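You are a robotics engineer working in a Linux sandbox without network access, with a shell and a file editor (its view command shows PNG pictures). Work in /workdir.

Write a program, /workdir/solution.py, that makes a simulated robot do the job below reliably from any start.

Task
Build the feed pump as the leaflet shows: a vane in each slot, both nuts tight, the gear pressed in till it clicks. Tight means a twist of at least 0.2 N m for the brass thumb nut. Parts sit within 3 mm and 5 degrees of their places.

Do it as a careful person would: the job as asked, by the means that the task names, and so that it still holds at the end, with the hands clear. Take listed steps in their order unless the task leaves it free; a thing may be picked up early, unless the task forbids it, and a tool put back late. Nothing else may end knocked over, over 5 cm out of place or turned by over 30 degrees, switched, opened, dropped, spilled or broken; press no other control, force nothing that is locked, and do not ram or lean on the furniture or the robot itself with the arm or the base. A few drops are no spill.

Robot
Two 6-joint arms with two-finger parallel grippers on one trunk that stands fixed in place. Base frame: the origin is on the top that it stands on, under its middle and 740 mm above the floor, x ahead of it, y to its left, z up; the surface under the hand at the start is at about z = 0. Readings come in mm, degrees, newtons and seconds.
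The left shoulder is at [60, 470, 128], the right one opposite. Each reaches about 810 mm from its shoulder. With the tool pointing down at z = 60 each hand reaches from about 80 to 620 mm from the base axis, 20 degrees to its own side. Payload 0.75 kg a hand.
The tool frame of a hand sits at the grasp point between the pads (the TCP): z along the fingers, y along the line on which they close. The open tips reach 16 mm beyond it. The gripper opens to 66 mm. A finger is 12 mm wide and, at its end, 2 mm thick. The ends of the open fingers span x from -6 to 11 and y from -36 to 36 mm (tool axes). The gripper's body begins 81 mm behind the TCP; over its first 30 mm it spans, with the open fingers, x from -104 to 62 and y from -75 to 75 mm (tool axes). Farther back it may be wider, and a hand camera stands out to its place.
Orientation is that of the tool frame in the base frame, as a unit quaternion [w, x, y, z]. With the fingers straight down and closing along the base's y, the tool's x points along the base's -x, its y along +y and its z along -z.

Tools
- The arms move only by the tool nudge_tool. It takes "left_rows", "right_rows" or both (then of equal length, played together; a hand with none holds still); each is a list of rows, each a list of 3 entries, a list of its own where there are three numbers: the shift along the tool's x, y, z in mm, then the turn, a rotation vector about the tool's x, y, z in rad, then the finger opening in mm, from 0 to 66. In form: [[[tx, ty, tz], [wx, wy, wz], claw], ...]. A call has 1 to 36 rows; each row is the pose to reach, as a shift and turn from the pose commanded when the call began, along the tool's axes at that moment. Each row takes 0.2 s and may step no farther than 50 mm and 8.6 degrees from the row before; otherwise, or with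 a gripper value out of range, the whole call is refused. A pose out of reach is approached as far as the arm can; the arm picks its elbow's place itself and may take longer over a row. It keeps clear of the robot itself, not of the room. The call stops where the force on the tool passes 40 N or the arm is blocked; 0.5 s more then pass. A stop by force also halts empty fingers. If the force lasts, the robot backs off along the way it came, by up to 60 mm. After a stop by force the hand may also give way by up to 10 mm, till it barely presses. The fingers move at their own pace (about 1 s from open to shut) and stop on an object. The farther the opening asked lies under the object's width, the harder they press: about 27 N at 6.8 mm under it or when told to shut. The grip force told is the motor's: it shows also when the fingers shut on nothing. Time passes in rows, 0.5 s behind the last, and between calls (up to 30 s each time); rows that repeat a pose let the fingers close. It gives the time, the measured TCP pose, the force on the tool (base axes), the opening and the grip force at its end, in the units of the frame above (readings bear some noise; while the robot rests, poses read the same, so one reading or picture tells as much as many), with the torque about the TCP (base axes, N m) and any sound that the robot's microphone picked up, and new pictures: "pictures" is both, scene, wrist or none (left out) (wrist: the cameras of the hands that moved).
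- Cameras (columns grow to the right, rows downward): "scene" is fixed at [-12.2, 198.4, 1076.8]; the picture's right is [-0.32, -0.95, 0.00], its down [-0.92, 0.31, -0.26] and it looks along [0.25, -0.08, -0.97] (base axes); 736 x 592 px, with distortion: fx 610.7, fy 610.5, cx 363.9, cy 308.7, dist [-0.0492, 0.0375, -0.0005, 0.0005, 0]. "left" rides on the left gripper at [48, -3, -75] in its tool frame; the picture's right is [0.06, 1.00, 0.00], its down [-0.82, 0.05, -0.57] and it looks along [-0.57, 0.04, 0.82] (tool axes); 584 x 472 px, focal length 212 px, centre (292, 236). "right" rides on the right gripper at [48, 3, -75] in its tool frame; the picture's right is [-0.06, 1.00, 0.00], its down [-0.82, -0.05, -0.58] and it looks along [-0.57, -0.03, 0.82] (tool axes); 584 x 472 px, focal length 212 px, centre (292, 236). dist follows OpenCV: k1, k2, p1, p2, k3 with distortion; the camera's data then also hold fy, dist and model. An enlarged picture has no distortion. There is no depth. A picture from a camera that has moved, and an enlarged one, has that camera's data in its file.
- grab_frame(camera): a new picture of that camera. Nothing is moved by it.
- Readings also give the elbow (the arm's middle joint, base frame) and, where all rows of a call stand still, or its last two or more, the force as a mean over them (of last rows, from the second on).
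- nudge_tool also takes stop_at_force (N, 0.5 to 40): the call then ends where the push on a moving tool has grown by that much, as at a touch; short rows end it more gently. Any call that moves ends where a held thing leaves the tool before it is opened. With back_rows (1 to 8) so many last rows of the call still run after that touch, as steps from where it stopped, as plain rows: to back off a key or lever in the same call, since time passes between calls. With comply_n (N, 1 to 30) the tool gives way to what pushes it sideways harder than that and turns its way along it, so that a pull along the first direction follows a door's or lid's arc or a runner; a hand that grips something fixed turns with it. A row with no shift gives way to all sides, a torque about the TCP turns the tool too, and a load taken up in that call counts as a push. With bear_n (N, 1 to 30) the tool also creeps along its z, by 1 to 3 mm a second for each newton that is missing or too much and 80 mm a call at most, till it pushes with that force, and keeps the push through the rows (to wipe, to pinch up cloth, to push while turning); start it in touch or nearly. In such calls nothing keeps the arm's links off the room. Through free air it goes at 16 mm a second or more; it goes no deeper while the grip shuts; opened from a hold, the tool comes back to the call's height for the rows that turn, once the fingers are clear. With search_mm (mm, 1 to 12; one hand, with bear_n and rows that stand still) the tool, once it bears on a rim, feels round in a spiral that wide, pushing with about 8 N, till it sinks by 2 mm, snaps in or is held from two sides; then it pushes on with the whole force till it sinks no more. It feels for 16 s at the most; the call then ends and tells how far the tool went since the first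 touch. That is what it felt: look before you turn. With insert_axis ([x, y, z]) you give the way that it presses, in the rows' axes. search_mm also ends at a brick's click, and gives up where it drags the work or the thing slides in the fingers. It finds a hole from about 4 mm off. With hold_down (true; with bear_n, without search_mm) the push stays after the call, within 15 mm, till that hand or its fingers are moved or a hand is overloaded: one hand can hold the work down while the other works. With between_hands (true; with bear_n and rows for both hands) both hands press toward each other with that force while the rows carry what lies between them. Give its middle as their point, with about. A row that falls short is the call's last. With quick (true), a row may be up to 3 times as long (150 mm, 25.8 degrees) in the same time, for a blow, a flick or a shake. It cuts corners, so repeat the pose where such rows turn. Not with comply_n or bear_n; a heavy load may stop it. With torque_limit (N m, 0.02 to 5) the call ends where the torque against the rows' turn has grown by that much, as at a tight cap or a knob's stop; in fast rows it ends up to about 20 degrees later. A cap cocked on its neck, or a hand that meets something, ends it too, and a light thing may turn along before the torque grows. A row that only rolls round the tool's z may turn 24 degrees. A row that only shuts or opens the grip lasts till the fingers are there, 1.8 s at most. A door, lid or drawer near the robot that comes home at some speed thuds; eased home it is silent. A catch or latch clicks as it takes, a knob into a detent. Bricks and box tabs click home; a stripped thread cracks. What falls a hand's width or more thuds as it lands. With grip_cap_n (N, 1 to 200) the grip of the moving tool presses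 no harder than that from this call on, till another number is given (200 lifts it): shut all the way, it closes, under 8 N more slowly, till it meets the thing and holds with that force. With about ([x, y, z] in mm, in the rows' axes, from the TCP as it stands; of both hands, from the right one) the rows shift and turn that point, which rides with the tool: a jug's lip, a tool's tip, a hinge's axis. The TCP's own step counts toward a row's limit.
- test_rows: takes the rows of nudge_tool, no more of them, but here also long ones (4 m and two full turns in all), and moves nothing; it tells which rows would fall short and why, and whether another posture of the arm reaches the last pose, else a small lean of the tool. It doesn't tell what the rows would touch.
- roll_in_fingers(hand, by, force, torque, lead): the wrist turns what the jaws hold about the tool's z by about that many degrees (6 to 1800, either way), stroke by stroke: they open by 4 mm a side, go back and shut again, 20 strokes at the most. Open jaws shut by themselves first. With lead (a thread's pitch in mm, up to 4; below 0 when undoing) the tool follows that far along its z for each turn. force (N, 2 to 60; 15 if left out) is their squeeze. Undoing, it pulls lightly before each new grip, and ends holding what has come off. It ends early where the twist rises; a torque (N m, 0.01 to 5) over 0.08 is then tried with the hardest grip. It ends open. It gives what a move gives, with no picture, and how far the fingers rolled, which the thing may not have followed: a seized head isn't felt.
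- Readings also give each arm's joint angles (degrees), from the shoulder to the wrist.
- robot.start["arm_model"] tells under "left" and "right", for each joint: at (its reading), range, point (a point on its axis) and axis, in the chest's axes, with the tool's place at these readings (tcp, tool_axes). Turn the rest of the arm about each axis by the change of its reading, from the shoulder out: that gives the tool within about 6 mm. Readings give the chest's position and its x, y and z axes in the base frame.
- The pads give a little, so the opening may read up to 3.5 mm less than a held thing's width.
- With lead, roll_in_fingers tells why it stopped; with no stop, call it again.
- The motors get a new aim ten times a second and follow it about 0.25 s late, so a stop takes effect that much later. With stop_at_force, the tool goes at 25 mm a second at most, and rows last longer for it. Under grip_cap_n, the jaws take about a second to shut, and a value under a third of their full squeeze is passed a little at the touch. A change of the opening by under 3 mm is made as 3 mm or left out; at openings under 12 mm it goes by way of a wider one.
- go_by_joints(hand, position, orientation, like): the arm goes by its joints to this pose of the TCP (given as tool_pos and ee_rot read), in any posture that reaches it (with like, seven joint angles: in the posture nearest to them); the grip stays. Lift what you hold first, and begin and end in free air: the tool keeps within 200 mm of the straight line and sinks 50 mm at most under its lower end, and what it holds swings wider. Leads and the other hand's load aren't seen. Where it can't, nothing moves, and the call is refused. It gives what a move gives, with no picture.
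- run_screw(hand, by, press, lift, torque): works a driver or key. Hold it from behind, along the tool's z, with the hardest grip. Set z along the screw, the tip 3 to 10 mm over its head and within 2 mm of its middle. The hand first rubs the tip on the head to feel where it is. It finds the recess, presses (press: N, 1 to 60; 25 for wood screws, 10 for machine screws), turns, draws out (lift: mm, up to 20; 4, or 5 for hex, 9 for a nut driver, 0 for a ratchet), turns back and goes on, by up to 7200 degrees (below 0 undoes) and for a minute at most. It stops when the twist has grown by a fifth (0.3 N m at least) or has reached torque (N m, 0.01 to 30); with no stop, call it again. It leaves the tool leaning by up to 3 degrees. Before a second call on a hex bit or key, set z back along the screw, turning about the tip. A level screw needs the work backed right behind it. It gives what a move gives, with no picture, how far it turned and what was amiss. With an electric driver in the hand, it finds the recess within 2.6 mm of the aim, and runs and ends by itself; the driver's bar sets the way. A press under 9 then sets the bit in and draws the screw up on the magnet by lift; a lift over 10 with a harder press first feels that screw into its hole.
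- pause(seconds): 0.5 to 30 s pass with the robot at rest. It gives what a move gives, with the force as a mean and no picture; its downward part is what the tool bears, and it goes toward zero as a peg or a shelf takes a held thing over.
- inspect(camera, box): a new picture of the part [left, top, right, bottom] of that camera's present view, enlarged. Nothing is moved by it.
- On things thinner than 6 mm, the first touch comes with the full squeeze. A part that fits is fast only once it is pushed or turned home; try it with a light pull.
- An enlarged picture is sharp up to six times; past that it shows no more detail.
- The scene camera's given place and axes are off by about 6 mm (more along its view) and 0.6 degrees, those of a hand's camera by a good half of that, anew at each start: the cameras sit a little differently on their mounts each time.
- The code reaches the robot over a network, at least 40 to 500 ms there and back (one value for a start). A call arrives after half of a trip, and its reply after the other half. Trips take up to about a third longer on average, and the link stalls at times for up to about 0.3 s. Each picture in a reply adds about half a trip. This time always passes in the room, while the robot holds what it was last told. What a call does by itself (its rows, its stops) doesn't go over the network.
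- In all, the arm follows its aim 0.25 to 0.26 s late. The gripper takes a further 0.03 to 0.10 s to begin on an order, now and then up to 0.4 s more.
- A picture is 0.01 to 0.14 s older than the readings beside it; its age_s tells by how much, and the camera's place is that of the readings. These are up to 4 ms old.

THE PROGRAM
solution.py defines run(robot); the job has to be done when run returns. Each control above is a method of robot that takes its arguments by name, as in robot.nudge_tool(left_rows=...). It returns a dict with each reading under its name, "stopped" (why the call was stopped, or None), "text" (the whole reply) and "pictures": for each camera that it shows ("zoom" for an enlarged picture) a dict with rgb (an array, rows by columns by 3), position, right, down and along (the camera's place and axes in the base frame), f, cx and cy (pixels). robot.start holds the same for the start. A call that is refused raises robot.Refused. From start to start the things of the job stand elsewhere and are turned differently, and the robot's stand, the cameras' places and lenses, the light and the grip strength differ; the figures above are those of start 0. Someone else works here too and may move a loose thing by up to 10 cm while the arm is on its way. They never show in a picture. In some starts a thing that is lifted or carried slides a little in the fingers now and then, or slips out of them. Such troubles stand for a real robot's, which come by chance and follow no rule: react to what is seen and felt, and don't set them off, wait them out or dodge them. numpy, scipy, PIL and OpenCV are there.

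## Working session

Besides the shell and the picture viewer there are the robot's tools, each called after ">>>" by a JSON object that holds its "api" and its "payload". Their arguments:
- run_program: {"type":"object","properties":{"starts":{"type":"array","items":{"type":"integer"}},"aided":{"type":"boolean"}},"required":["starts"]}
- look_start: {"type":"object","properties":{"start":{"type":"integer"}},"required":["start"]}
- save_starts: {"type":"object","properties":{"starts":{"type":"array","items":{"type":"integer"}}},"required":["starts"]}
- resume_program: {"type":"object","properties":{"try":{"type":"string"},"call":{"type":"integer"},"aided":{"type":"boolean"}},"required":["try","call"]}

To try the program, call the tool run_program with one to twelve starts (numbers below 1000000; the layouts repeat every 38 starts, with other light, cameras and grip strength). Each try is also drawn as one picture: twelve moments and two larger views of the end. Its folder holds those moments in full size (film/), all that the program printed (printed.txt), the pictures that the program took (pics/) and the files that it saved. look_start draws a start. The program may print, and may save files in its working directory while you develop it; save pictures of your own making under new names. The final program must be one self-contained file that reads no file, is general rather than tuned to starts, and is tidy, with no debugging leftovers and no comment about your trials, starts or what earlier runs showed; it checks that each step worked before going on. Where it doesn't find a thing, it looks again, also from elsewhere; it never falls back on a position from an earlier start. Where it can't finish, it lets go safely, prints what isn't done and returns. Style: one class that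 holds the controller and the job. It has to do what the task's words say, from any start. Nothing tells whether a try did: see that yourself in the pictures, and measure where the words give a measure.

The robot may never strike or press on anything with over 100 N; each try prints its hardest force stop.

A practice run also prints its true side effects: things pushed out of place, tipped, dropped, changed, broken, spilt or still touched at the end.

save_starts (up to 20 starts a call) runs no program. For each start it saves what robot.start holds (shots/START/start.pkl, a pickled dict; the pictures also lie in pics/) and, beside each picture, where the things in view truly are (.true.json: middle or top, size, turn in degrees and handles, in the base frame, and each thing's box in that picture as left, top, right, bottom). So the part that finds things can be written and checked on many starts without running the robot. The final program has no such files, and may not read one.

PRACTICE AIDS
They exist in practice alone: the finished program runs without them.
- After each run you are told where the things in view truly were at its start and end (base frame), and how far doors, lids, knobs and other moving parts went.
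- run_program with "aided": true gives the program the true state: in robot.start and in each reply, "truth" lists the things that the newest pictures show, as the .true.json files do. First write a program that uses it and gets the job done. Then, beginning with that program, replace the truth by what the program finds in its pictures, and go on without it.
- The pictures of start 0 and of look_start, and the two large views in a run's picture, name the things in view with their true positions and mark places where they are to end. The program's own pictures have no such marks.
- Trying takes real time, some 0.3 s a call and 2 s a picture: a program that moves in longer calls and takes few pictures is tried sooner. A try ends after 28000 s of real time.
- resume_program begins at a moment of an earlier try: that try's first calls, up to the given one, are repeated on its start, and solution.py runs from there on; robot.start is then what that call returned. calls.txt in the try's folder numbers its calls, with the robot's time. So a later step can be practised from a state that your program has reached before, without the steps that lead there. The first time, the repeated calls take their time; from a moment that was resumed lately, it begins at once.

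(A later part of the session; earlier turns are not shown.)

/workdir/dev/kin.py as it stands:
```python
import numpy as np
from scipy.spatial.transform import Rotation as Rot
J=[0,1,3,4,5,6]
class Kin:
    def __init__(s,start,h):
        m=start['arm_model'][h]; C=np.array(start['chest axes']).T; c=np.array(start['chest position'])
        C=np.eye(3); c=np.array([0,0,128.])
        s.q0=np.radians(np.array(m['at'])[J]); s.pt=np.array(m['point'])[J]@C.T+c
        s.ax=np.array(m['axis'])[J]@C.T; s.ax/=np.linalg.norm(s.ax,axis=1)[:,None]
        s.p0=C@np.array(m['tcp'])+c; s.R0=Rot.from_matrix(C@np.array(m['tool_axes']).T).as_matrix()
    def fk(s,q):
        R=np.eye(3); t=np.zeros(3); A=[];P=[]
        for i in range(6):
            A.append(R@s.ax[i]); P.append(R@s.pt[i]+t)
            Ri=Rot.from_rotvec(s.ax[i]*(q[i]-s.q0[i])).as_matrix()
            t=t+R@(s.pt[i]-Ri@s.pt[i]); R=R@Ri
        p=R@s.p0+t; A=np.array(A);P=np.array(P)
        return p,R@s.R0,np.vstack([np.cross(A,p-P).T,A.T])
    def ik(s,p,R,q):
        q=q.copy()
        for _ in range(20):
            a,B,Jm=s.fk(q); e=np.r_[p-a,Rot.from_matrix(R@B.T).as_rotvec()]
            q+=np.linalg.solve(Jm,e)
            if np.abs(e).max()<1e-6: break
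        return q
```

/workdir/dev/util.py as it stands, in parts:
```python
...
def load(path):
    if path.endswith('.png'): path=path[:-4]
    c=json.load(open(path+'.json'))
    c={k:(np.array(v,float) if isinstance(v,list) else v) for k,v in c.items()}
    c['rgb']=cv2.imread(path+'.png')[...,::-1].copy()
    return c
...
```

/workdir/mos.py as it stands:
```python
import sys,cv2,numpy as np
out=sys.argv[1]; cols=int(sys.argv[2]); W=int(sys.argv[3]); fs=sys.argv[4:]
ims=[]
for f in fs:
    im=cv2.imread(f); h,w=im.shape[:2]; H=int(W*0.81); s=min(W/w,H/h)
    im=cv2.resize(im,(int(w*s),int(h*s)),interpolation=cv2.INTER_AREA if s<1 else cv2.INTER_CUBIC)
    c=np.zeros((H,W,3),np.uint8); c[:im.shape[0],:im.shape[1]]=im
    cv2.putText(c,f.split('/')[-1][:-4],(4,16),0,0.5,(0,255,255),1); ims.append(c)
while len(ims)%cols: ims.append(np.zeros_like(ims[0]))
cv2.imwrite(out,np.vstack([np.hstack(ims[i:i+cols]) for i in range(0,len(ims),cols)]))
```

```bash
cd /workdir; cat dev/fit0.py dev/mod0.py; cat solution.py
```

```text
import numpy as np, cv2
from scipy.spatial.transform import Rotation as Rot
from util import camR
def rot(w): return cv2.Rodrigues(np.asarray(w,float))[0]
def ring(x,y,z,r,step=1.5):
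    n=max(16,int(2*np.pi*r/step)); a=np.arange(n)*2*np.pi/n
    return np.c_[x+r*np.cos(a),y+r*np.sin(a),np.full(n,z),-np.sin(a),np.cos(a),np.zeros(n)]
def line(a,b,step=1.5,trim=0.8):
    a,b=np.array(a,float),np.array(b,float); L=np.linalg.norm(b-a); d=(b-a)/L
    s=np.linspace(trim,L-trim,max(2,int(L/step)))
    return np.c_[a+s[:,None]*d,np.tile(d,(len(s),1))]
def octa(a,b,c): return np.array([(a,b-c),(a-c,b),(c-a,b),(-a,b-c),(-a,c-b),(c-a,-b),(a-c,-b),(a,c-b)],float)
def loop(poly,z,step=1.5): return np.vstack([line([*p,z],[*q,z],step) for p,q in zip(poly,np.roll(poly,-1,0))])
def disc(x,y,r,n=20):
    a=np.arange(n)*2*np.pi/n; return np.c_[x+r*np.cos(a),y+r*np.sin(a)]
def solid(poly,z0,z1):
    d=np.roll(poly,-1,0)-poly; n=np.c_[d[:,1],-d[:,0]]/np.linalg.norm(d,axis=1)[:,None]
    return np.vstack([np.c_[n,np.zeros(len(n)),(n*poly).sum(1)],[0,0,1,z1],[0,0,-1,-z0]])
def hidden(P,eye,solids,margin):
    h=np.zeros(len(P),bool)
    for S in solids:
        room=S[:,3]+margin-P@S[:,:3].T; rate=(eye-P)@S[:,:3].T
        t=room/np.where(np.abs(rate)<1e-9,1e-9,rate)
        lo=np.where(rate<0,t,0).max(1); hi=np.where(rate>=0,t,1).min(1)
        h|=lo<hi
    return h
def rods(rs,eye):
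    out=[]
    for x,y,r,z0,z1 in rs:
        d=eye[:2]-(x,y); D=np.linalg.norm(d)
        if D>1.5*r:
            for s in(-1,1):
                a=np.arctan2(d[1],d[0])+s*np.arccos(r/D); p=(x+r*np.cos(a),y+r*np.sin(a))
                out.append(line([*p,z0],[*p,z1]))
    return out
def pix(c,q): return np.stack([c['f']*q[...,0]/q[...,2]+c['cx'],c['f']*q[...,1]/q[...,2]+c['cy']],-1)-0.5
def prep(c):
    if 'img' not in c: c['img']=cv2.GaussianBlur(np.sqrt(c['rgb'].astype(np.float32)+8),(0,0),0.9)
    return c['img']
def search(c,uv,n,reach,thr=0.03):
    img=prep(c); K=int(np.ceil(reach))+2; s=np.arange(-K,K+1,dtype=float); t=np.c_[-n[:,1],n[:,0]]
    prof=0
    for o in(-3,-1.5,0,1.5,3):
        g=(uv+o*t)[:,None]+s[None,:,None]*n[:,None]
        prof=prof+cv2.remap(img,g[...,0].astype(np.float32),g[...,1].astype(np.float32),cv2.INTER_LINEAR,borderMode=cv2.BORDER_REPLICATE)
    G=np.linalg.norm(prof[:,2:]-prof[:,:-2],axis=2)/10
    a,b,d=G[:,:-2],G[:,1:-1],G[:,2:]
    peak=(b>a)&(b>=d)&(b>thr)
    off=s[2:-2]+np.where(peak,0.5*(a-d)/np.minimum(a-2*b+d,-1e-9),0)
    return off,np.where(peak,b,0)
def fit(c,m,R,t,reach=(24,12,6,3),sig=(20,20,20,.2,.2,.2),mask=None):
    """R,t: object in the camera frame."""
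    R0,t0=R.copy(),t.copy(); H_,W_=c['rgb'].shape[:2]; info=np.diag(1/np.array(sig,float)**2)
    for rc in reach:
        eye=-R.T@t; E=np.vstack([m['edges']]+rods(m.get('rods',[]),eye))
        ids=np.arange(len(E)); ok=~hidden(E[:,:3],eye,m['solids'],-0.4)
        q=E[:,:3]@R.T+t; uv=pix(c,q); d=pix(c,q+0.1*E[:,3:]@R.T)-uv; L=np.linalg.norm(d,axis=1)
        ok&=(uv[:,0]>4)&(uv[:,0]<W_-5)&(uv[:,1]>4)&(uv[:,1]<H_-5)&(L>0.02*c['f']/q[:,2])
        if mask is not None: ok&=mask(q)
        P=E[ok,:3]; uv=uv[ok]; n=np.c_[-d[ok,1],d[ok,0]]/L[ok,None]
        off,st=search(c,uv,n,rc); st=np.minimum(st,0.25)**.5
        for it in range(8):
            v=P@R.T; q=v+t; cur=((pix(c,q)-uv)*n).sum(1); s=max(0.8,rc*0.6*0.75**it)
            w=st*np.exp(-0.5*((off-cur[:,None])/s)**2); tot=w.sum(1)
            k=w.argmax(1); res=off[np.arange(len(k)),k]-cur; wt=w.max(1)/(w.max(1)+0.1)
            g=c['f']/q[:,2:]*np.c_[n,-(n*q[:,:2]).sum(1)/q[:,2]]
            Jm=np.c_[g@R0,np.cross(v,g)@R0]; A=Jm.T@(Jm*wt[:,None])/(4*s*s)
            e0=np.r_[R0.T@(t0-t),cv2.Rodrigues(R0.T@R0@R.T@R0)[0].ravel()]
            x=np.linalg.solve(A+info,Jm.T@(wt*res)/(4*s*s)+info@e0)
            t=t+R0@x[:3]; R=rot(R0@x[3:])@R
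    good=(np.abs(res)<1.5)&(w.max(1)>0.05)
    return dict(R=R,t=t,score=good.mean(),n=len(P),rms=np.sqrt((res[good]**2).mean()),cov=np.linalg.inv(A+info),uv=pix(c,P@R.T+t),good=good,ids=ids[ok],res=res,nrm=n,P=P)
def draw(c,f,im=None):
    im=c['rgb'].copy() if im is None else im
    for p,g in zip(f['uv'],f['good']): cv2.circle(im,(int(p[0]*16),int(p[1]*16)),16,(0,255,0) if g else (255,0,255),-1,cv2.LINE_AA,4)
    return im
def block(H=30,a=62,b=36,ch=7,rb=8.5,rs=2.6,zt=82):
    o=octa(a,b,ch)
    return dict(edges=np.vstack([loop(o,H-.5),loop(o,0),ring(-3,0,H,rb),ring(37,0,zt,rs),ring(-37,0,zt,rs)]),
      rods=[(37,0,4,40,80),(-37,0,4,40,80)],solids=[solid(o,0,H-.5),solid(disc(37,0,4),30,80),solid(disc(-37,0,4),30,80)])
def Rz(a): return rot([0,0,np.radians(a)])
def optimise(fun,x,sig,pics,reaches,verbose=False):
    """fun(x)->list of (N,6) camera-frame edge samples, one per picture."""
    x0=x.copy(); x=x.copy()
    for rc in reaches:
        Es=fun(x); S=[]
        for c,E in zip(pics,Es):
            uv=pix(c,E[:,:3]); d=pix(c,E[:,:3]+.1*E[:,3:])-uv; n=np.c_[-d[:,1],d[:,0]]/np.linalg.norm(d,axis=1)[:,None]
            H_,W_=c['rgb'].shape[:2]; ok=(uv[:,0]>4)&(uv[:,0]<W_-5)&(uv[:,1]>4)&(uv[:,1]<H_-5)
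            off,st=search(c,uv,n,rc,0.08); S.append((uv,n,off,st*ok[:,None]))
        def cur(x): return np.concatenate([((pix(c,E[:,:3])-s[0])*s[1]).sum(1) for c,E,s in zip(pics,fun(x),S)])
        off=np.vstack([s[2] for s in S]); st=np.vstack([s[3] for s in S])
        c0=cur(x); Jm=np.array([(cur(x+1e-3*e)-c0)/1e-3 for e in np.eye(len(x))]).T; dx=np.zeros(len(x))
        for it in range(8):
            cu=c0+Jm@dx; s=max(.8,rc*.6*.75**it); w=st*np.exp(-.5*((off-cu[:,None])/s)**2); k=w.argmax(1)
            res=off[np.arange(len(k)),k]-cu; wt=w.max(1)/(w.max(1)+.1)/(4*s*s)
            dx+=np.linalg.solve(Jm.T@(Jm*wt[:,None])+np.diag(1/sig**2),Jm.T@(wt*res)+(x0-x-dx)/sig**2)
        x=x+dx; g=(np.abs(res)<1.5)&(w.max(1)>.05)
        if verbose: print(rc,g.mean().round(2),res[g].std().round(2))
    return x
from fit0 import *
O=octa(48,28,9)
def slab(h,holes,step=1.5):
    E=[loop(O,h,step),loop(O,0,step)]+[ring(x,y,z,r,step*.7) for x,y,z,r in holes]
    return dict(edges=np.vstack(E),solids=[solid(O,0,h)])
def rotor():
    E=[ring(0,0,39,6.1,1)]; r=ring(0,0,38.7,20.85,1); E.append(r[np.abs(r[:,:2]).min(1)>4])
    for k in range(4):
        R=Rz(90*k)
        for a,b in(((9.5,3.2),(20.5,3.2)),((9.5,-3.2),(20.5,-3.2)),((8.1,-2.6),(8.1,2.6))): E.append(line(R@[*a,39],R@[*b,39],1,.4))
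    return dict(edges=np.vstack(E),solids=[solid(disc(0,0,21),20,38.7)],rods=[(0,0,21,21,38)])
def box(a,b,h):
    p=np.array([(a,b),(-a,b),(-a,-b),(a,-b)],float)
    return dict(edges=np.vstack([loop(p,h),loop(p,0)]+[line([*q,0],[*q,h]) for q in p]),solids=[solid(p,0,h)])
M={'feed pump block':block(),
 'bronze wear plate':slab(5,[(37,0,5,5.2),(-37,0,5,5.2),(-3,0,5,8.2),(-3,17,5,1.8),(-3,-17,5,1.8)]),
 'pump liner':slab(20,[(37,0,19.2,4.5),(-37,0,19.2,4.5),(0,0,19,24.3)]),
 'pump cover':slab(10,[(37,0,10,5.3),(-37,0,10,5.3),(-3,0,10,6.3)]),
 'pump rotor':rotor(),'pump vane':box(5.9,2.4,19),
 'brass thumb nut':dict(edges=np.vstack([ring(0,0,15,12.3,1),ring(0,0,15,5,1)]),solids=[]),
 'drive gear':dict(edges=np.vstack([ring(0,0,41,16.9,1),ring(0,0,41,11.8,1)]),solids=[])}
import sys; sys.path.insert(0,'/workdir/dev')
from arm0 import *
from kin import *
np.set_printoptions(suppress=True,linewidth=200,precision=2)
def run(robot):
    a=A(robot); h='left'; k=Kin(robot.start,h); rng=np.random.default_rng(0)
    a.go('right',[300,-300,250])
    c0=np.array([300,100,125.]); R=down(-90); a.go(h,c0,R,hold=3)
    q=k.ik(*a.pose(h),np.radians(np.array(a.r[h+'_joint angles'])[J]))
    bias=np.radians([0,.55,-.15,0,.2,.1])
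    a.play(h,[k.fk(q-bias)[:2]]*3)
    out=open('out.txt','w'); data=[]
    for j,amps in [(0,[.1,.15,.2,.25,.3,.4,.6]),(2,[.3,.45,.6,.75,.9,1.2]),(3,[.1,.2,.3,.45,.7]),(4,[.15,.3,.45,.6,.9]),(1,[.6,.9,1.2,1.5])]:
        for A_ in amps:
            res=[];oth=[]
            for s in(1,1,-1,-1):
                p0=a.pose(h)[0]; d=np.zeros(6); d[j]=np.radians(A_*s)
                a.play(h,[k.fk(q-bias+d)[:2]]*5+[k.fk(q-bias)[:2]])
                dp=a.pose(h)[0]-p0; v=k.fk(q)[2][:3,j]; dq=v@dp/(v@v)
                res.append(np.degrees(dq)); oth.append(np.linalg.norm(dp-v*dq)); q[j]+=dq
                if A_==amps[-1] or A_==amps[-3]: data.append((j,A_*s,robot.inspect(camera=h,box=[172,30,412,274])['pictures']['zoom']))
            print(j,A_,'deg',np.array(res),'oth',np.array(oth).round(1),file=out)
        q=k.ik(*a.pose(h),q); a.play(h,[k.fk(q-bias)[:2]]*2)
    out.close(); pickle.dump(data,open('data.pkl','wb'))
```

View /workdir/start0/pics/000_scene.png

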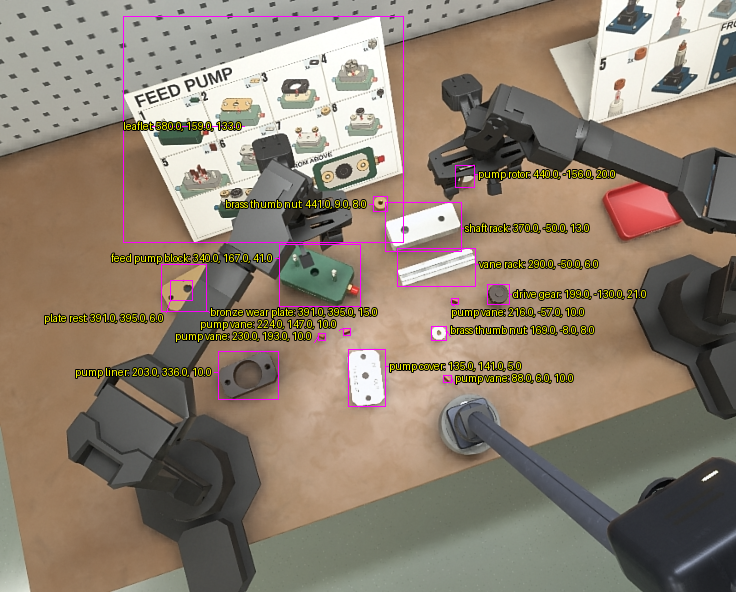

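```bash
cd /workdir; ls runs/004_start1/pics runs/009_start1/pics | head -80; cat shots/1/pics/*scene.true.json | head -c 3500
```

```text
runs/004_start1/pics:
000_left.json
000_left.png
000_right.json
000_right.png
000_scene.json
000_scene.png
001_zoom.json
001_zoom.png
002_zoom.json
002_zoom.png
003_zoom.json
003_zoom.png
004_zoom.json
004_zoom.png
005_zoom.json
005_zoom.png
006_zoom.json
006_zoom.png
007_zoom.json
007_zoom.png
008_zoom.json
008_zoom.png
009_zoom.json
009_zoom.png
010_zoom.json
010_zoom.png
011_zoom.json
011_zoom.png

runs/009_start1/pics:
000_left.json
000_left.png
000_right.json
000_right.png
000_scene.json
000_scene.png
005_left.json
005_left.png
006_zoom.json
006_zoom.png
007_left.json
007_left.png
008_zoom.json
008_zoom.png
012_left.json
012_left.png
013_zoom.json
013_zoom.png
014_left.json
014_left.png
015_zoom.json
015_zoom.png
019_left.json
019_left.png
020_zoom.json
020_zoom.png
021_left.json
021_left.png
022_zoom.json
022_zoom.png
026_left.json
026_left.png
027_zoom.json
027_zoom.png
028_left.json
028_left.png
029_zoom.json
029_zoom.png
033_left.json
033_left.png
034_zoom.json
034_zoom.png
035_left.json
035_left.png
036_zoom.json
036_zoom.png
040_left.json
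040_left.png
041_zoom.json
{"time_s": 0.0, "things": [{"name": "feed pump block", "centre": [300.0, 100.0, 41.0], "size": [164.0, 72.0, 82.0], "yaw": -90.0, "tilt": 0, "foot_top_z": [0.0, 82.0], "box": [306, 263, 395, 343]}, {"name": "bronze wear plate", "centre": [393.0, 257.0, 15.0], "size": [96.0, 56.0, 5.0], "yaw": -91.0, "tilt": 0, "foot_top_z": [12.0, 17.0], "box": [276, 182, 336, 233]}, {"name": "pump liner", "centre": [248.0, 299.0, 10.0], "size": [96.0, 56.0, 20.0], "yaw": -87.0, "tilt": 0, "foot_top_z": [0.0, 20.0], "box": [200, 232, 264, 288]}, {"name": "pump rotor", "centre": [437.0, 132.0, 20.0], "size": [42.0, 42.0, 39.0], "yaw": 56.0, "tilt": 0, "foot_top_z": [0.0, 39.0], "box": [371, 209, 397, 238]}, {"name": "pump vane", "centre": [434.0, -129.0, 10.0], "size": [12.0, 5.0, 19.0], "yaw": -114.0, "tilt": 0, "foot_top_z": [0.0, 19.0], "box": [513, 315, 522, 325]}, {"name": "pump vane", "centre": [163.0, -78.0, 10.0], "size": [12.0, 5.0, 19.0], "yaw": -10.0, "tilt": 0, "foot_top_z": [0.0, 19.0], "box": [388, 438, 396, 447]}, {"name": "pump vane", "centre": [215.0, 9.0, 10.0], "size": [12.0, 5.0, 19.0], "yaw": 50.0, "tilt": 0, "foot_top_z": [0.0, 19.0], "box": [362, 376, 367, 386]}, {"name": "pump vane", "centre": [48.0, 54.0, 10.0], "size": [12.0, 5.0, 19.0], "yaw": -28.0, "tilt": 0, "foot_top_z": [0.0, 19.0], "box": [268, 449, 278, 457]}, {"name": "pump cover", "centre": [139.0, 159.0, 5.0], "size": [96.0, 56.0, 10.0], "yaw": 141.0, "tilt": 0, "foot_top_z": [0.0, 10.0], "box": [223, 340, 290, 388]}, {"name": "brass thumb nut", "centre": [408.0, 3.0, 8.0], "size": [26.0, 26.0, 15.0], "yaw": -41.0, "tilt": 0, "foot_top_z": [0.0, 15.0], "box": [430, 278, 447, 295]}, {"name": "brass thumb nut", "centre": [233.0, -48.0, 8.0], "size": [26.0, 26.0, 15.0], "yaw": -77.0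, "tilt": 0, "foot_top_z": [0.0, 15.0], "box": [394, 383, 412, 401]}, {"name": "drive gear", "centre": [381.0, 64.0, 21.0], "size": [35.0, 35.0, 42.0], "yaw": -170.0, "tilt": 0, "foot_top_z": [0.0, 42.0], "box": [387, 261, 410, 284]}, {"name": "shaft rack", "centre": [370.0, -100.0, 13.0], "size": [132.0, 52.0, 26.0], "yaw": -90.0, "tilt": 0, "foot_top_z": [0.0, 26.0], "box": [437, 303, 527, 379]}, {"name": "vane rack", "centre": [290.0, -100.0, 6.0], "size": [144.0, 32.0, 12.0], "yaw": -90.0, "tilt": 0, "foot_top_z": [0.0, 12.0], "box": [407, 348, 497, 419]}, {"name": "plate rest", "centre": [393.0, 257.0, 6.0], "size": [80.0, 48.0, 12.0], "yaw": -91.0, "tilt": 0, "foot_top_z": [0.0, 12.0], "box": [289, 195, 327, 234]}, {"name": "leaflet", "centre": [597.0, 129.0, 133.0], "size": [420.0, 193.0, 265.0], "yaw": -86.0, "tilt": 0, "foot_top_z": [0.0, 265.0], "box": [307, -4, 623, 255]}]}
```

```bash
cd /workdir; python mos.py /tmp/l.png 2 736 runs/004_start1/pics/001_zoom.png runs/004_start1/pics/002_zoom.png runs/004_start1/pics/003_zoom.png runs/004_start1/pics/004_zoom.png
```

```text
(no output)
```

View /tmp/l.png

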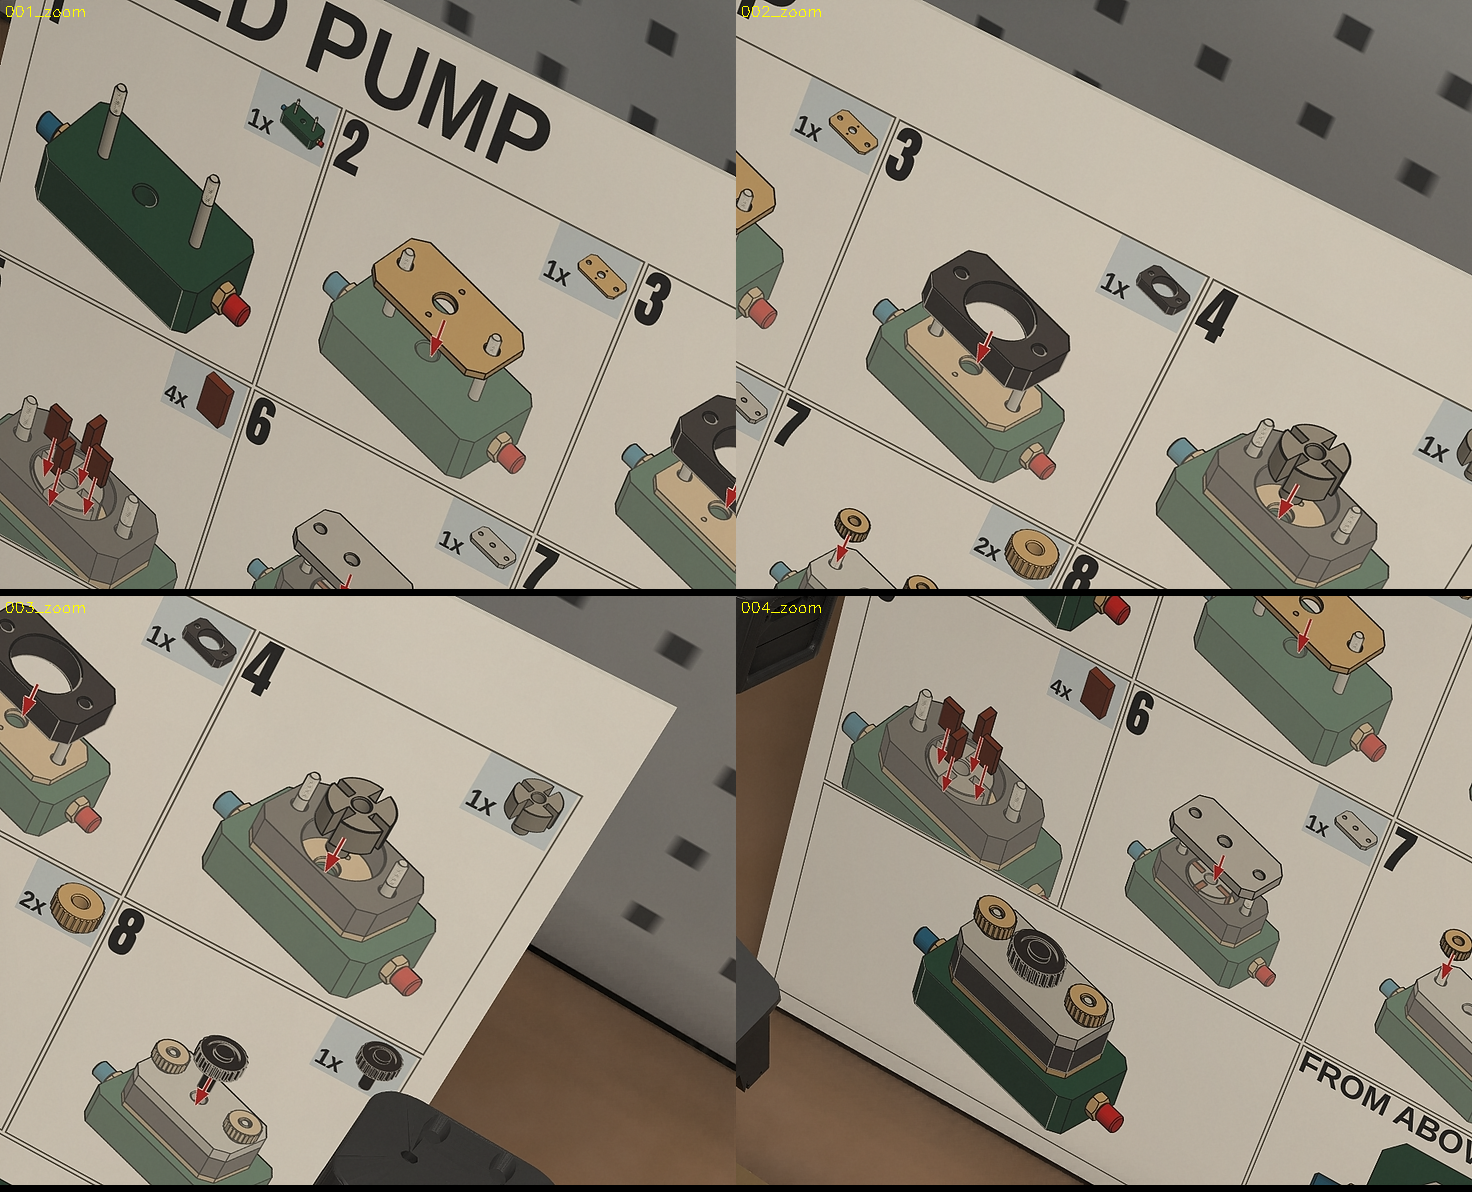

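```bash
cd /workdir; python - <<'E'
import pickle,numpy as np,cv2
d=pickle.load(open('runs/010_start1/data.pkl','rb'))
print(type(d),len(d))
for x in (d[:6] if isinstance(d,list) else list(d.items())[:6]):
    print(type(x), [k for k in x] if isinstance(x,dict) else [type(y) for y in x])
E
python mos.py /tmp/l.png 2 584 runs/009_start1/pics/005_left.png runs/009_start1/pics/007_left.png runs/009_start1/pics/012_left.png runs/009_start1/pics/014_left.png
```

```text
<class 'dict'> 2
<class 'tuple'> [<class 'str'>, <class 'dict'>]
<class 'tuple'> [<class 'str'>, <class 'list'>]
```

View /tmp/l.png

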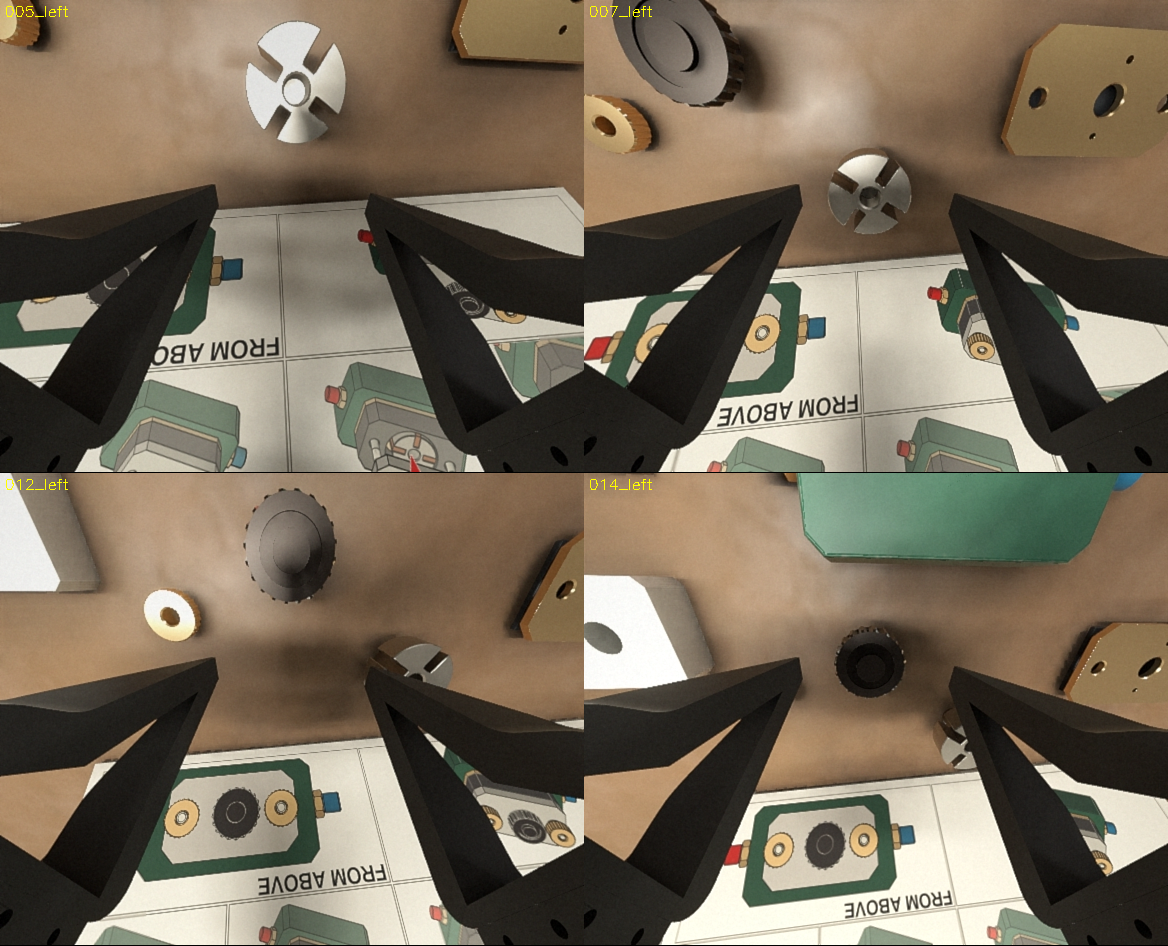

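```bash
mkdir -p /workdir/src; cd /workdir; cat > src/a_geometry.py <<'E'
"""Builds the feed pump. Lengths are in mm, angles in rad, poses are 4 x 4 matrices."""
from itertools import combinations
from types import SimpleNamespace as Record

import cv2
import numpy as np

DEG = np.pi / 180
HANDS = ('left', 'right')
JOINTS = [0, 1, 3, 4, 5, 6]


# ---------------------------------------------------------------- poses

def rotation(vector):
    return cv2.Rodrigues(np.asarray(vector, float))[0]


def rotation_vector(R):
    return cv2.Rodrigues(np.ascontiguousarray(R))[0].ravel()


def pose(position=(0, 0, 0), R=np.eye(3)):
    T = np.eye(4)
    T[:3, :3], T[:3, 3] = R, position
    return T


def upright(x=0, y=0, z=0, yaw=0):
    return pose((x, y, z), rotation((0, 0, yaw)))


def inverse(T):
    return pose(-T[:3, :3].T @ T[:3, 3], T[:3, :3].T)


def carry(T, points):
    return np.asarray(points, float) @ T[:3, :3].T + T[:3, 3]


def difference(A, B):
    """The shift and the turn, in base axes, that lead from pose A to pose B."""
    return np.r_[B[:3, 3] - A[:3, 3], rotation_vector(B[:3, :3] @ A[:3, :3].T)]


def displaced(T, step):
    return pose(T[:3, 3] + step[:3], rotation(step[3:]) @ T[:3, :3])


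def raised(T, height):
    return upright(z=height) @ T


def heading(T):
    return np.arctan2(T[1, 0], T[0, 0])


def wrapped(angle, period=2 * np.pi):
    return (angle + period / 2) % period - period / 2


def lever(arm):
    """Maps a shift and turn of one point to those of a point that lies `arm` further on."""
    L = np.eye(6)
    L[:3, 3:] = np.cross(np.eye(3), arm).T
    return L


def from_quaternion(quaternion):
    w, v = quaternion[0], np.array(quaternion[1:], float)
    size = np.linalg.norm(v)
    return rotation(v / max(size, 1e-9) * 2 * np.arctan2(size, w))


def to_quaternion(R):
    v = rotation_vector(R)
    angle = np.linalg.norm(v)
    return [float(c) for c in np.r_[np.cos(angle / 2), v / max(angle, 1e-9) * np.sin(angle / 2)]]


def tool_down(position, yaw, lean=0):
    """Fingers down and the camera's side toward `yaw`; a positive lean lowers that side."""
    return pose(position, rotation((0, 0, yaw)) @ rotation((0, lean, 0)) @ np.diag([1., -1, -1]))


# ---------------------------------------------------------------- shapes of the parts

def line(a, b, step=1.5):
    """Edge samples as rows of point and direction."""
    a, b = np.array(a, float), np.array(b, float)
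    length = np.linalg.norm(b - a)
    along = np.linspace(.6, length - .6, max(2, int(length / step)))[:, None]
    return np.c_[a + along * (b - a) / length, np.tile((b - a) / length, (len(along), 1))]


def ring(x, y, z, radius, step=1.):
    a = np.linspace(0, 2 * np.pi, max(12, int(2 * np.pi * radius / step)), endpoint=False)
    return np.c_[x + radius * np.cos(a), y + radius * np.sin(a), 0 * a + z, -np.sin(a), np.cos(a), 0 * a]


def loop(corners, z, step=1.5):
    return np.vstack([line([*a, z], [*b, z], step) for a, b in zip(corners, np.roll(corners, -1, 0))])


def oblong(a, b, chamfer=0):
    quarter = [(a, b - chamfer), (a - chamfer, b)] if chamfer else [(a, b)]
    half = quarter + [(-x, y) for x, y in quarter[::-1]]
    return np.array(half + [(-x, -y) for x, y in half], float)


def disc(x, y, radius):
    return ring(x, y, 0, radius, radius / 3.2)[:, :2]


def prism(corners, low, high):
    """A convex solid as rows of outward normal and offset."""
    side = np.roll(corners, -1, 0) - corners
    n = np.c_[side[:, 1], -side[:, 0]] / np.linalg.norm(side, axis=1)[:, None]
    return np.vstack([np.c_[n, 0 * n[:, 0], (n * corners).sum(1)], [0, 0, 1, high], [0, 0, -1, -low]])


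def shape(top, edges, solids, rods=(), period=2 * np.pi):
    """`rods` are upright cylinders (x, y, radius, low, high) whose flanks show as edges."""
    return Record(top=top, edges=np.vstack(edges), solids=solids, rods=rods, period=period)


def plate_shape(top, holes, period=2 * np.pi):
    outline = oblong(48, 28, 9)
    rims = [ring(x, y, top, radius) for x, y, radius in holes]
    return shape(top, [loop(outline, top), loop(outline, 0)] + rims, [prism(outline, 0, top)], period=period)


def block_shape():
    outline, studs = oblong(62, 36, 7), [(x, 0, 4, 32, 80) for x in (-STUD_X, STUD_X)]
    edges = [loop(outline, 29.5, 2), loop(outline, 0, 2), ring(BORE_X, 0, 30, 8.5)]
    edges += [ring(x, 0, STUD_TOP, 2.6) for x in (-STUD_X, STUD_X)]
    solids = [prism(outline, 0, 29.5)] + [prism(disc(x, 0, 4), 30, 81) for x in (-STUD_X, STUD_X)]
    return shape(30, edges, solids + [prism(oblong(82, 8), 7, 23)], studs)


def rotor_shape():
    rim = ring(0, 0, 38.7, 20.85)
    edges = [ring(0, 0, 39, 6.1), rim[np.abs(rim[:, :2]).min(1) > 4]]
    slot = [(20.5, 3.2, 39), (8.1, 3.2, 39), (8.1, -3.2, 39), (20.5, -3.2, 39)]
    for quarter in range(4):
        corners = carry(upright(yaw=quarter * np.pi / 2), slot)
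        edges += [line(a, b, 1) for a, b in zip(corners, corners[1:])]
    solids = [prism(disc(0, 0, 21), 20, 38.7), prism(disc(0, 0, 7), 0, 20)]
    return shape(39, edges, solids, [(0, 0, 21, 21, 38), (0, 0, 7, 1, 19)], np.pi / 2)


def box_shape(a, b, top, step=1.5):
    outline = oblong(a, b)
    edges = [loop(outline, top, step), loop(outline, 0, step)] + [line([*c, 0], [*c, top], step) for c in outline]
    return shape(top, edges, [prism(outline, 0, top)], period=np.pi)


STUD_X, STUD_TOP, BORE_X = 37, 82, -3
STUD_HOLES = [(-STUD_X, 0, 5.25), (STUD_X, 0, 5.25)]
SHAPES = {
    'block': block_shape(),
    'plate': plate_shape(5, STUD_HOLES + [(BORE_X, 0, 8.2), (BORE_X, 17, 1.8), (BORE_X, -17, 1.8)]),
    'liner': plate_shape(20, STUD_HOLES + [(0, 0, 25.7)], np.pi),
    'cover': plate_shape(10, STUD_HOLES + [(BORE_X, 0, 6.3)]),
    'rotor': rotor_shape(),
    'vane': box_shape(5.9, 2.4, 19, .7),
    'nut': shape(15, [ring(0, 0, 15, 12.3), ring(0, 0, 15, 5, .6)], [prism(disc(0, 0, 13), 5, 15)], period=0),
    'gear': shape(41, [ring(0, 0, 41, 16.9), ring(0, 0, 41, 11.8)], [prism(disc(0, 0, 17.5), 30, 41)], period=0),
}


def flanks(rods, eye):
    """The outlines of upright cylinders as seen from `eye`."""
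    edges = []
    for x, y, radius, low, high in rods:
        away = eye[:2] - (x, y)
        distance = np.linalg.norm(away)
        for side in (-1, 1) if distance > 1.5 * radius else ():
            a = np.arctan2(away[1], away[0]) + side * np.arccos(radius / distance)
            foot = (x + radius * np.cos(a), y + radius * np.sin(a))
            edges.append(line([*foot, low], [*foot, high]))
    return edges


def concealed(points, eye, solids, margin):
    """Which points lie behind one of the solids, these grown by `margin`."""
    behind = np.zeros(len(points), bool)
    for faces in solids:
        room = faces[:, 3] + margin - points @ faces[:, :3].T
        rate = (eye - points) @ faces[:, :3].T
        hit = room / np.where(np.abs(rate) < 1e-9, 1e-9, rate)
        behind |= np.where(rate < 0, hit, 0).max(1) < np.where(rate >= 0, hit, 1).min(1)
    return behind


def finger_corners(opening, side):
    """One finger's outline for its camera: outer edge, tip, inner edge (tool frame)."""
    corners = np.array([(14.1, 10.9, -4.6), (10, 1.8, 15.9), (10, 0, 15.9), (.1, 0, 16), (-14.7, 4.1, -24.6)])
    return (corners + (0, opening / 2, 0)) * (1, side, 1)


E
cat > src/b_vision.py <<'E'
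# ---------------------------------------------------------------- pictures

def make_view(picture, camera=None):
    """A picture with the camera's pose and the masks that the fits need."""
    if camera is None:
        u, _, vt = np.linalg.svd(np.array([picture['right'], picture['down'], picture['along']]).T)
        camera = pose(picture['position'], u @ vt)
    rgb = np.asarray(picture['rgb'])
    tone = cv2.GaussianBlur(np.sqrt(rgb.astype(np.float32) + 8), (0, 0), .9)
    return Record(rgb=rgb, tone=tone, camera=camera, f=picture['f'], free=np.ones(rgb.shape[:2], np.uint8),
                  centre=np.array([picture['cx'], picture['cy']]) - .5, solids=[])


def project(view, points):
    """Pixels and depths of points given in the base frame."""
    local = carry(inverse(view.camera), points)
    depth = np.maximum(local[..., 2], 1)
    return view.f * local[..., :2] / depth[..., None] + view.centre, depth


def sample(image, pixels):
    pixels = np.asarray(pixels, np.float32)
    return cv2.remap(image, pixels[..., 0], pixels[..., 1], cv2.INTER_LINEAR)


def in_sight(view, points):
    pixels, depth = project(view, points)
    inside = ((pixels > 5) & (pixels < np.array(view.free.shape[::-1]) - 6)).all(1) & (depth > 10)
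    inside &= sample(view.free, pixels[None])[0] > 0
    for T, solids in view.solids:
        back = inverse(T)
        inside &= ~concealed(carry(back, points), carry(back, view.camera[:3, 3]), solids, -.4)
    return inside


def edge_peaks(view, pixels, normals, reach):
    """Offsets and strengths of the edges that cross each sample's normal."""
    steps = np.arange(-int(reach) - 2, int(reach) + 3.)
    tangents = normals[:, ::-1] * (-1, 1)
    across = pixels[:, None] + steps[:, None] * normals[:, None]
    profile = sum(sample(view.tone, across + shift * tangents[:, None]) for shift in (-3, -1.5, 0, 1.5, 3)) / 5
    slope = np.linalg.norm(profile[:, 2:] - profile[:, :-2], axis=2) / 2
    before, here, after = slope[:, :-2], slope[:, 1:-1], slope[:, 2:]
    peak = (here > before) & (here >= after) & (here > np.clip(2.5 * np.median(slope), .03, .12))
    offsets = steps[2:-2] + np.where(peak, .5 * (before - after) / np.minimum(before - 2 * here + after, -1e-9), 0)
    return offsets, np.where(peak, np.sqrt(np.minimum(here, .3)), 0)


def fit_shape(view, form, start, spread, reaches=(3, 1.5, .8)):
    """Pulls a shape's edges onto those of the picture, searching `reaches` mm to each side.

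    `spread` is the covariance of the start pose. The score is the share of edges that were found.
    """
    T, prior = start, np.linalg.inv(spread)
    for reach in reaches:
        eye = carry(inverse(T), view.camera[:3, 3])
        edges = np.vstack([form.edges] + flanks(form.rods, eye))
        edges = edges[~concealed(edges[:, :3], eye, form.solids, -.4)]
        wanted = len(edges)
        edges = edges[in_sight(view, carry(T, edges[:, :3]))]
        if len(edges) < 12:
            return Record(pose=start, spread=spread, score=0, seen=0)
        points = edges[:, :3]
        pixels, depth = project(view, carry(T, points))
        tangents = project(view, carry(T, points + .1 * edges[:, 3:]))[0] - pixels
        normals = tangents[:, ::-1] * (-1, 1) / (np.linalg.norm(tangents, axis=1)[:, None] + 1e-9)
        scale = view.f / np.median(depth)
        reach = max(3, reach * scale)
        offsets, strengths = edge_peaks(view, pixels, normals, reach)
        for turn in range(8):
            placed = carry(T, points)
            now, depth = project(view, placed)
            gaps = offsets - ((now - pixels) * normals).sum(1)[:, None]
            width = max(.8, .15 * scale, .6 * reach * .75 ** turn)
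            votes = strengths * np.exp(-.5 * (gaps / width) ** 2)
            gap, vote = gaps[np.arange(len(gaps)), votes.argmax(1)], votes.max(1)
            pull = np.c_[view.f * normals, -((now - view.centre) * normals).sum(1)] / depth[:, None]
            pull = pull @ view.camera[:3, :3].T
            slopes = np.c_[pull, np.cross(placed - T[:3, 3], pull)]
            weighted = slopes.T * vote / (vote + .1) / (2 * width) ** 2
            information = weighted @ slopes + prior
            T = displaced(T, np.linalg.solve(information, weighted @ gap + prior @ difference(T, start)))
    found = (np.abs(gap) < max(1.2, .3 * scale)) & (vote > .05)
    return Record(pose=T, spread=np.linalg.inv(information), score=found.mean(), seen=len(points) / wanted,
                  pixels=now, found=found)


def plan_view(view, centre, half, z, cell):
    """The picture as a map of the level plane at height z; rows run along y, columns along x."""
    xs, ys = (centre[i] + np.arange(-half[i], half[i] + cell / 2, cell) for i in (0, 1))
    grid = np.dstack(np.meshgrid(xs, ys) + (np.full((len(ys), len(xs)), float(z)),))
    pixels, depth = project(view, grid)
    pixels[depth <= 1] = -9
    valid = sample(view.free, pixels) > 0
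    shrink = cell * view.f / np.median(depth[valid]) if valid.any() else 1
    tone = cv2.GaussianBlur(view.tone, (0, 0), .35 * shrink) if shrink > 2.5 else view.tone
    valid = cv2.erode(valid.astype(np.uint8), np.ones((5, 5), np.uint8)) > 0
    return Record(tone=sample(tone, pixels), valid=valid, origin=np.array([xs[0], ys[0]]), cell=cell)


def edge_maps(plan, directions=12):
    """For each direction of an edge's normal, how clearly such an edge lies at each cell."""
    gx, gy = (cv2.Sobel(plan.tone, cv2.CV_32F, *order, scale=1 / 8) for order in ((1, 0), (0, 1)))
    xx, xy, yy = (gx * gx).sum(2), (gx * gy).sum(2), (gy * gy).sum(2)
    slopes = [np.sqrt(np.abs(xx * np.cos(a) ** 2 + xy * np.sin(2 * a) + yy * np.sin(a) ** 2)).astype(np.float32)
              for a in np.arange(directions) * np.pi / directions]
    maps = []
    for k, slope in enumerate(slopes):
        clear = np.maximum(slope - 1.5 * slopes[k - directions // 2], 0) / (slope + .25) * plan.valid
        maps.append(cv2.GaussianBlur(cv2.dilate(clear, np.ones((2, 2), np.uint8), anchor=(0, 0)), (0, 0), .7))
    return maps


def match_outline(plan, maps, form, yaws, count):
    """The best places of a shape's top face on a map, as (score, x, y, yaw)."""
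    edges = form.edges[(np.abs(form.edges[:, 2] - form.top) < .8) & (np.abs(form.edges[:, 5]) < .5)]
    edges = edges[::1 + len(edges) // 120]
    rim = int(np.linalg.norm(edges[:, :2], axis=1).max() / plan.cell) + 2
    maps = [np.pad(m, rim) for m in maps]
    rows, columns = plan.valid.shape
    best, best_yaw = np.zeros((2, rows, columns), np.float32)
    for yaw in yaws:
        cells = np.floor(carry(upright(yaw=yaw), edges[:, :3])[:, :2] / plan.cell).astype(int) + rim
        normals = np.arctan2(edges[:, 4], edges[:, 3]) + yaw + np.pi / 2
        total = np.zeros_like(best)
        for (u, v), k in zip(cells, np.rint(normals / np.pi * len(maps)).astype(int) % len(maps)):
            total += maps[k][v:v + rows, u:u + columns]
        best_yaw[total > best] = yaw
        best = np.maximum(best, total)
    places = []
    for _ in range(count):
        v, u = np.unravel_index(best.argmax(), best.shape)
        places.append((best[v, u] / len(edges), *(plan.origin + plan.cell * np.array([u, v])), best_yaw[v, u]))
        cv2.circle(best, (int(u), int(v)), max(2, rim // 3), 0, -1)
    return places


E
```

```text
(no output)
```

```bash
cd /workdir; python - <<'E'
import pickle,numpy as np,json,glob
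np.set_printoptions(suppress=True,linewidth=200,precision=1)
out=[];near=[]
for s in range(38):
    st=pickle.load(open(f'shots/{s}/start.pkl','rb'))
    th={}
    for f in glob.glob(f'shots/{s}/pics/*.true.json'):
        for t in json.load(open(f))['things']: th[(t['name'],tuple(t['centre']))]=t
    base={h:np.array(st['arm_model'][h]['point'][0])[:2] for h in('left','right')}
    P=[t for t in th.values() if any(k in t['name'] for k in('pump','plate','nut','gear')) and 'rest' not in t['name']]
    for t in P:
        c=np.array(t['centre'][:2]); d={h:np.linalg.norm(c-b) for h,b in base.items()}
        out.append((min(d.values()),s,t['name'],c,d['left'],d['right']))
    if s<3: print(base,len(P), st['chest position'], st['arm_model']['left']['axis'], st['arm_model']['left']['point'])
    # neighbour gaps
    def pts(t):
        a=np.radians(t['yaw']); R=np.array([[np.cos(a),-np.sin(a)],[np.sin(a),np.cos(a)]]); w,h=t['size'][0]/2,t['size'][1]/2
        u=np.linspace(-1,1,41)
        if any(k in t['name'] for k in('nut','gear','rotor')): p=np.c_[np.cos(u*np.pi),np.sin(u*np.pi)]*w
        else: p=np.vstack([np.c_[u*w,0*u+h],np.c_[u*w,0*u-h],np.c_[0*u+w,u*h],np.c_[0*u-w,u*h]])
        return p@R.T+t['centre'][:2]
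    for t in P:
        for o in th.values():
            if o is t or o['name']=='plate rest': continue
            near.append((np.linalg.norm(pts(t)[:,None]-pts(o)[None],axis=2).min(),s,t['name'],o['name']))
out.sort(key=lambda x:-x[0])
for o in out[:14]: print(round(o[0]),*o[1:4])
print('closest')
for o in out[-6:]: print(round(o[0]),*o[1:4])
near.sort()
for n in near[:24]: print(round(n[0]),*n[1:])
print([ (round(n[0]),n[1],n[2]) for n in near if n[3]=='leaflet'][:12])
print('plates far from left',sorted([(round(o[4]),o[1],o[2]) for o in out if any(k in o[2] for k in('plate','liner','cover'))])[-8:])
E
```

```text
{'left': array([ 60., 470.]), 'right': array([  60., -470.])} 12 [-0.1, -0.0, 128.0] [[0.0, 0.0, -1.0], [0.7617, 0.6479, 0.0], [0.0, 0.0, 0.0], [0.7617, 0.6479, 0.0], [-0.6428, 0.7558, -0.1246], [0.7618, 0.6479, -0.0002], [0.0066, -0.0074, 1.0]] [[60.0, 470.0, -48.0], [60.0, 470.0, 0.0], [60.0, 470.0, 0.0], [110.7, 410.3, 295.7], [239.3, 259.2, 320.6], [303.6, 183.6, 333.1], [302.9, 184.4, 228.3]]
{'left': array([ 60., 470.]), 'right': array([  60., -470.])} 12 [-0.2, 0.1, 127.9] [[0.0, 0.0, -1.0], [0.7543, 0.6565, 0.0], [0.0, 0.0, 0.0], [0.7543, 0.6565, 0.0], [-0.6315, 0.7256, -0.2734], [0.7546, 0.6561, -0.0017], [0.0084, -0.0072, 0.9999]] [[60.0, 470.0, -48.0], [60.0, 470.0, 0.0], [60.0, 470.0, 0.0], [93.2, 431.8, 301.7], [219.5, 286.7, 356.3], [282.7, 214.2, 383.7], [281.8, 214.9, 278.9]]
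{'left': array([ 60., 470.]), 'right': array([  60., -470.])} 12 [0.1, 0.1, 128.0] [[0.0, 0.0, -1.0], [0.7789, 0.6271, 0.0], [0.0, 0.0, 0.0], [0.7789, 0.6271, 0.0], [-0.622, 0.7726, -0.1273], [0.779, 0.627, -0.0007], [0.0092, -0.0103, 0.9999]] [[60.0, 470.0, -48.0], [60.0, 470.0, 0.0], [60.0, 470.0, 0.0], [140.9, 369.6, 277.4], [265.3, 215.0, 302.8], [327.5, 137.8, 315.6], [326.5, 138.9, 210.8]]
617 4 pump vane [461.  -1.]
610 16 brass thumb nut [498. -46.]
608 24 brass thumb nut [ 552. -112.]
608 18 pump vane [483. -33.]
601 28 pump vane [449. -12.]
598 0 brass thumb nut [441.   9.]
597 23 pump vane [436.   6.]
593 16 pump vane [426.   3.]
590 34 pump vane [447. -24.]
584 19 pump vane [431.  19.]
582 1 brass thumb nut [408.   3.]
582 7 pump vane [432.  22.]
581 23 pump vane [431. -23.]
572 19 pump vane [472. -73.]
closest
170 8 pump vane [ 141. -320.]
170 25 pump cover [181. 351.]
169 14 pump liner [ 86. 303.]
157 3 pump cover [163. 351.]
149 36 pump cover [122. 335.]
121 21 pump vane [ 98. 355.]
6 2 pump vane vane rack
9 5 pump vane vane rack
11 2 pump vane shaft rack
15 31 bronze wear plate pump liner
15 31 pump liner bronze wear plate
15 36 pump vane vane rack
15 3 feed pump block pump liner
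15 3 pump liner feed pump block
18 5 pump cover pump liner
18 5 pump liner pump cover
18 12 feed pump block vane rack
18 3 bronze wear plate pump vane
18 3 pump vane bronze wear plate
18 25 pump vane vane rack
19 8 brass thumb nut shaft rack
19 35 brass thumb nut shaft rack
19 23 pump vane pump vane
19 23 pump vane pump vane
19 34 pump vane vane rack
20 31 pump vane vane rack
20 22 brass thumb nut pump vane
20 22 pump vane brass thumb nut
20 10 pump vane shaft rack
20 14 bronze wear plate leaflet
[(20, 14, 'bronze wear plate'), (23, 34, 'bronze wear plate'), (29, 12, 'bronze wear plate'), (32, 16, 'pump liner'), (33, 35, 'pump vane'), (34, 4, 'pump vane'), (34, 10, 'pump vane'), (34, 26, 'brass thumb nut'), (34, 35, 'brass thumb nut'), (34, 29, 'pump liner'), (35, 0, 'brass thumb nut'), (37, 27, 'brass thumb nut')]
plates far from left [(484, 31, 'pump liner'), (490, 27, 'pump cover'), (529, 22, 'pump cover'), (531, 13, 'bronze wear plate'), (536, 13, 'pump liner'), (552, 8, 'bronze wear plate'), (573, 2, 'pump liner'), (585, 29, 'pump liner')]
```

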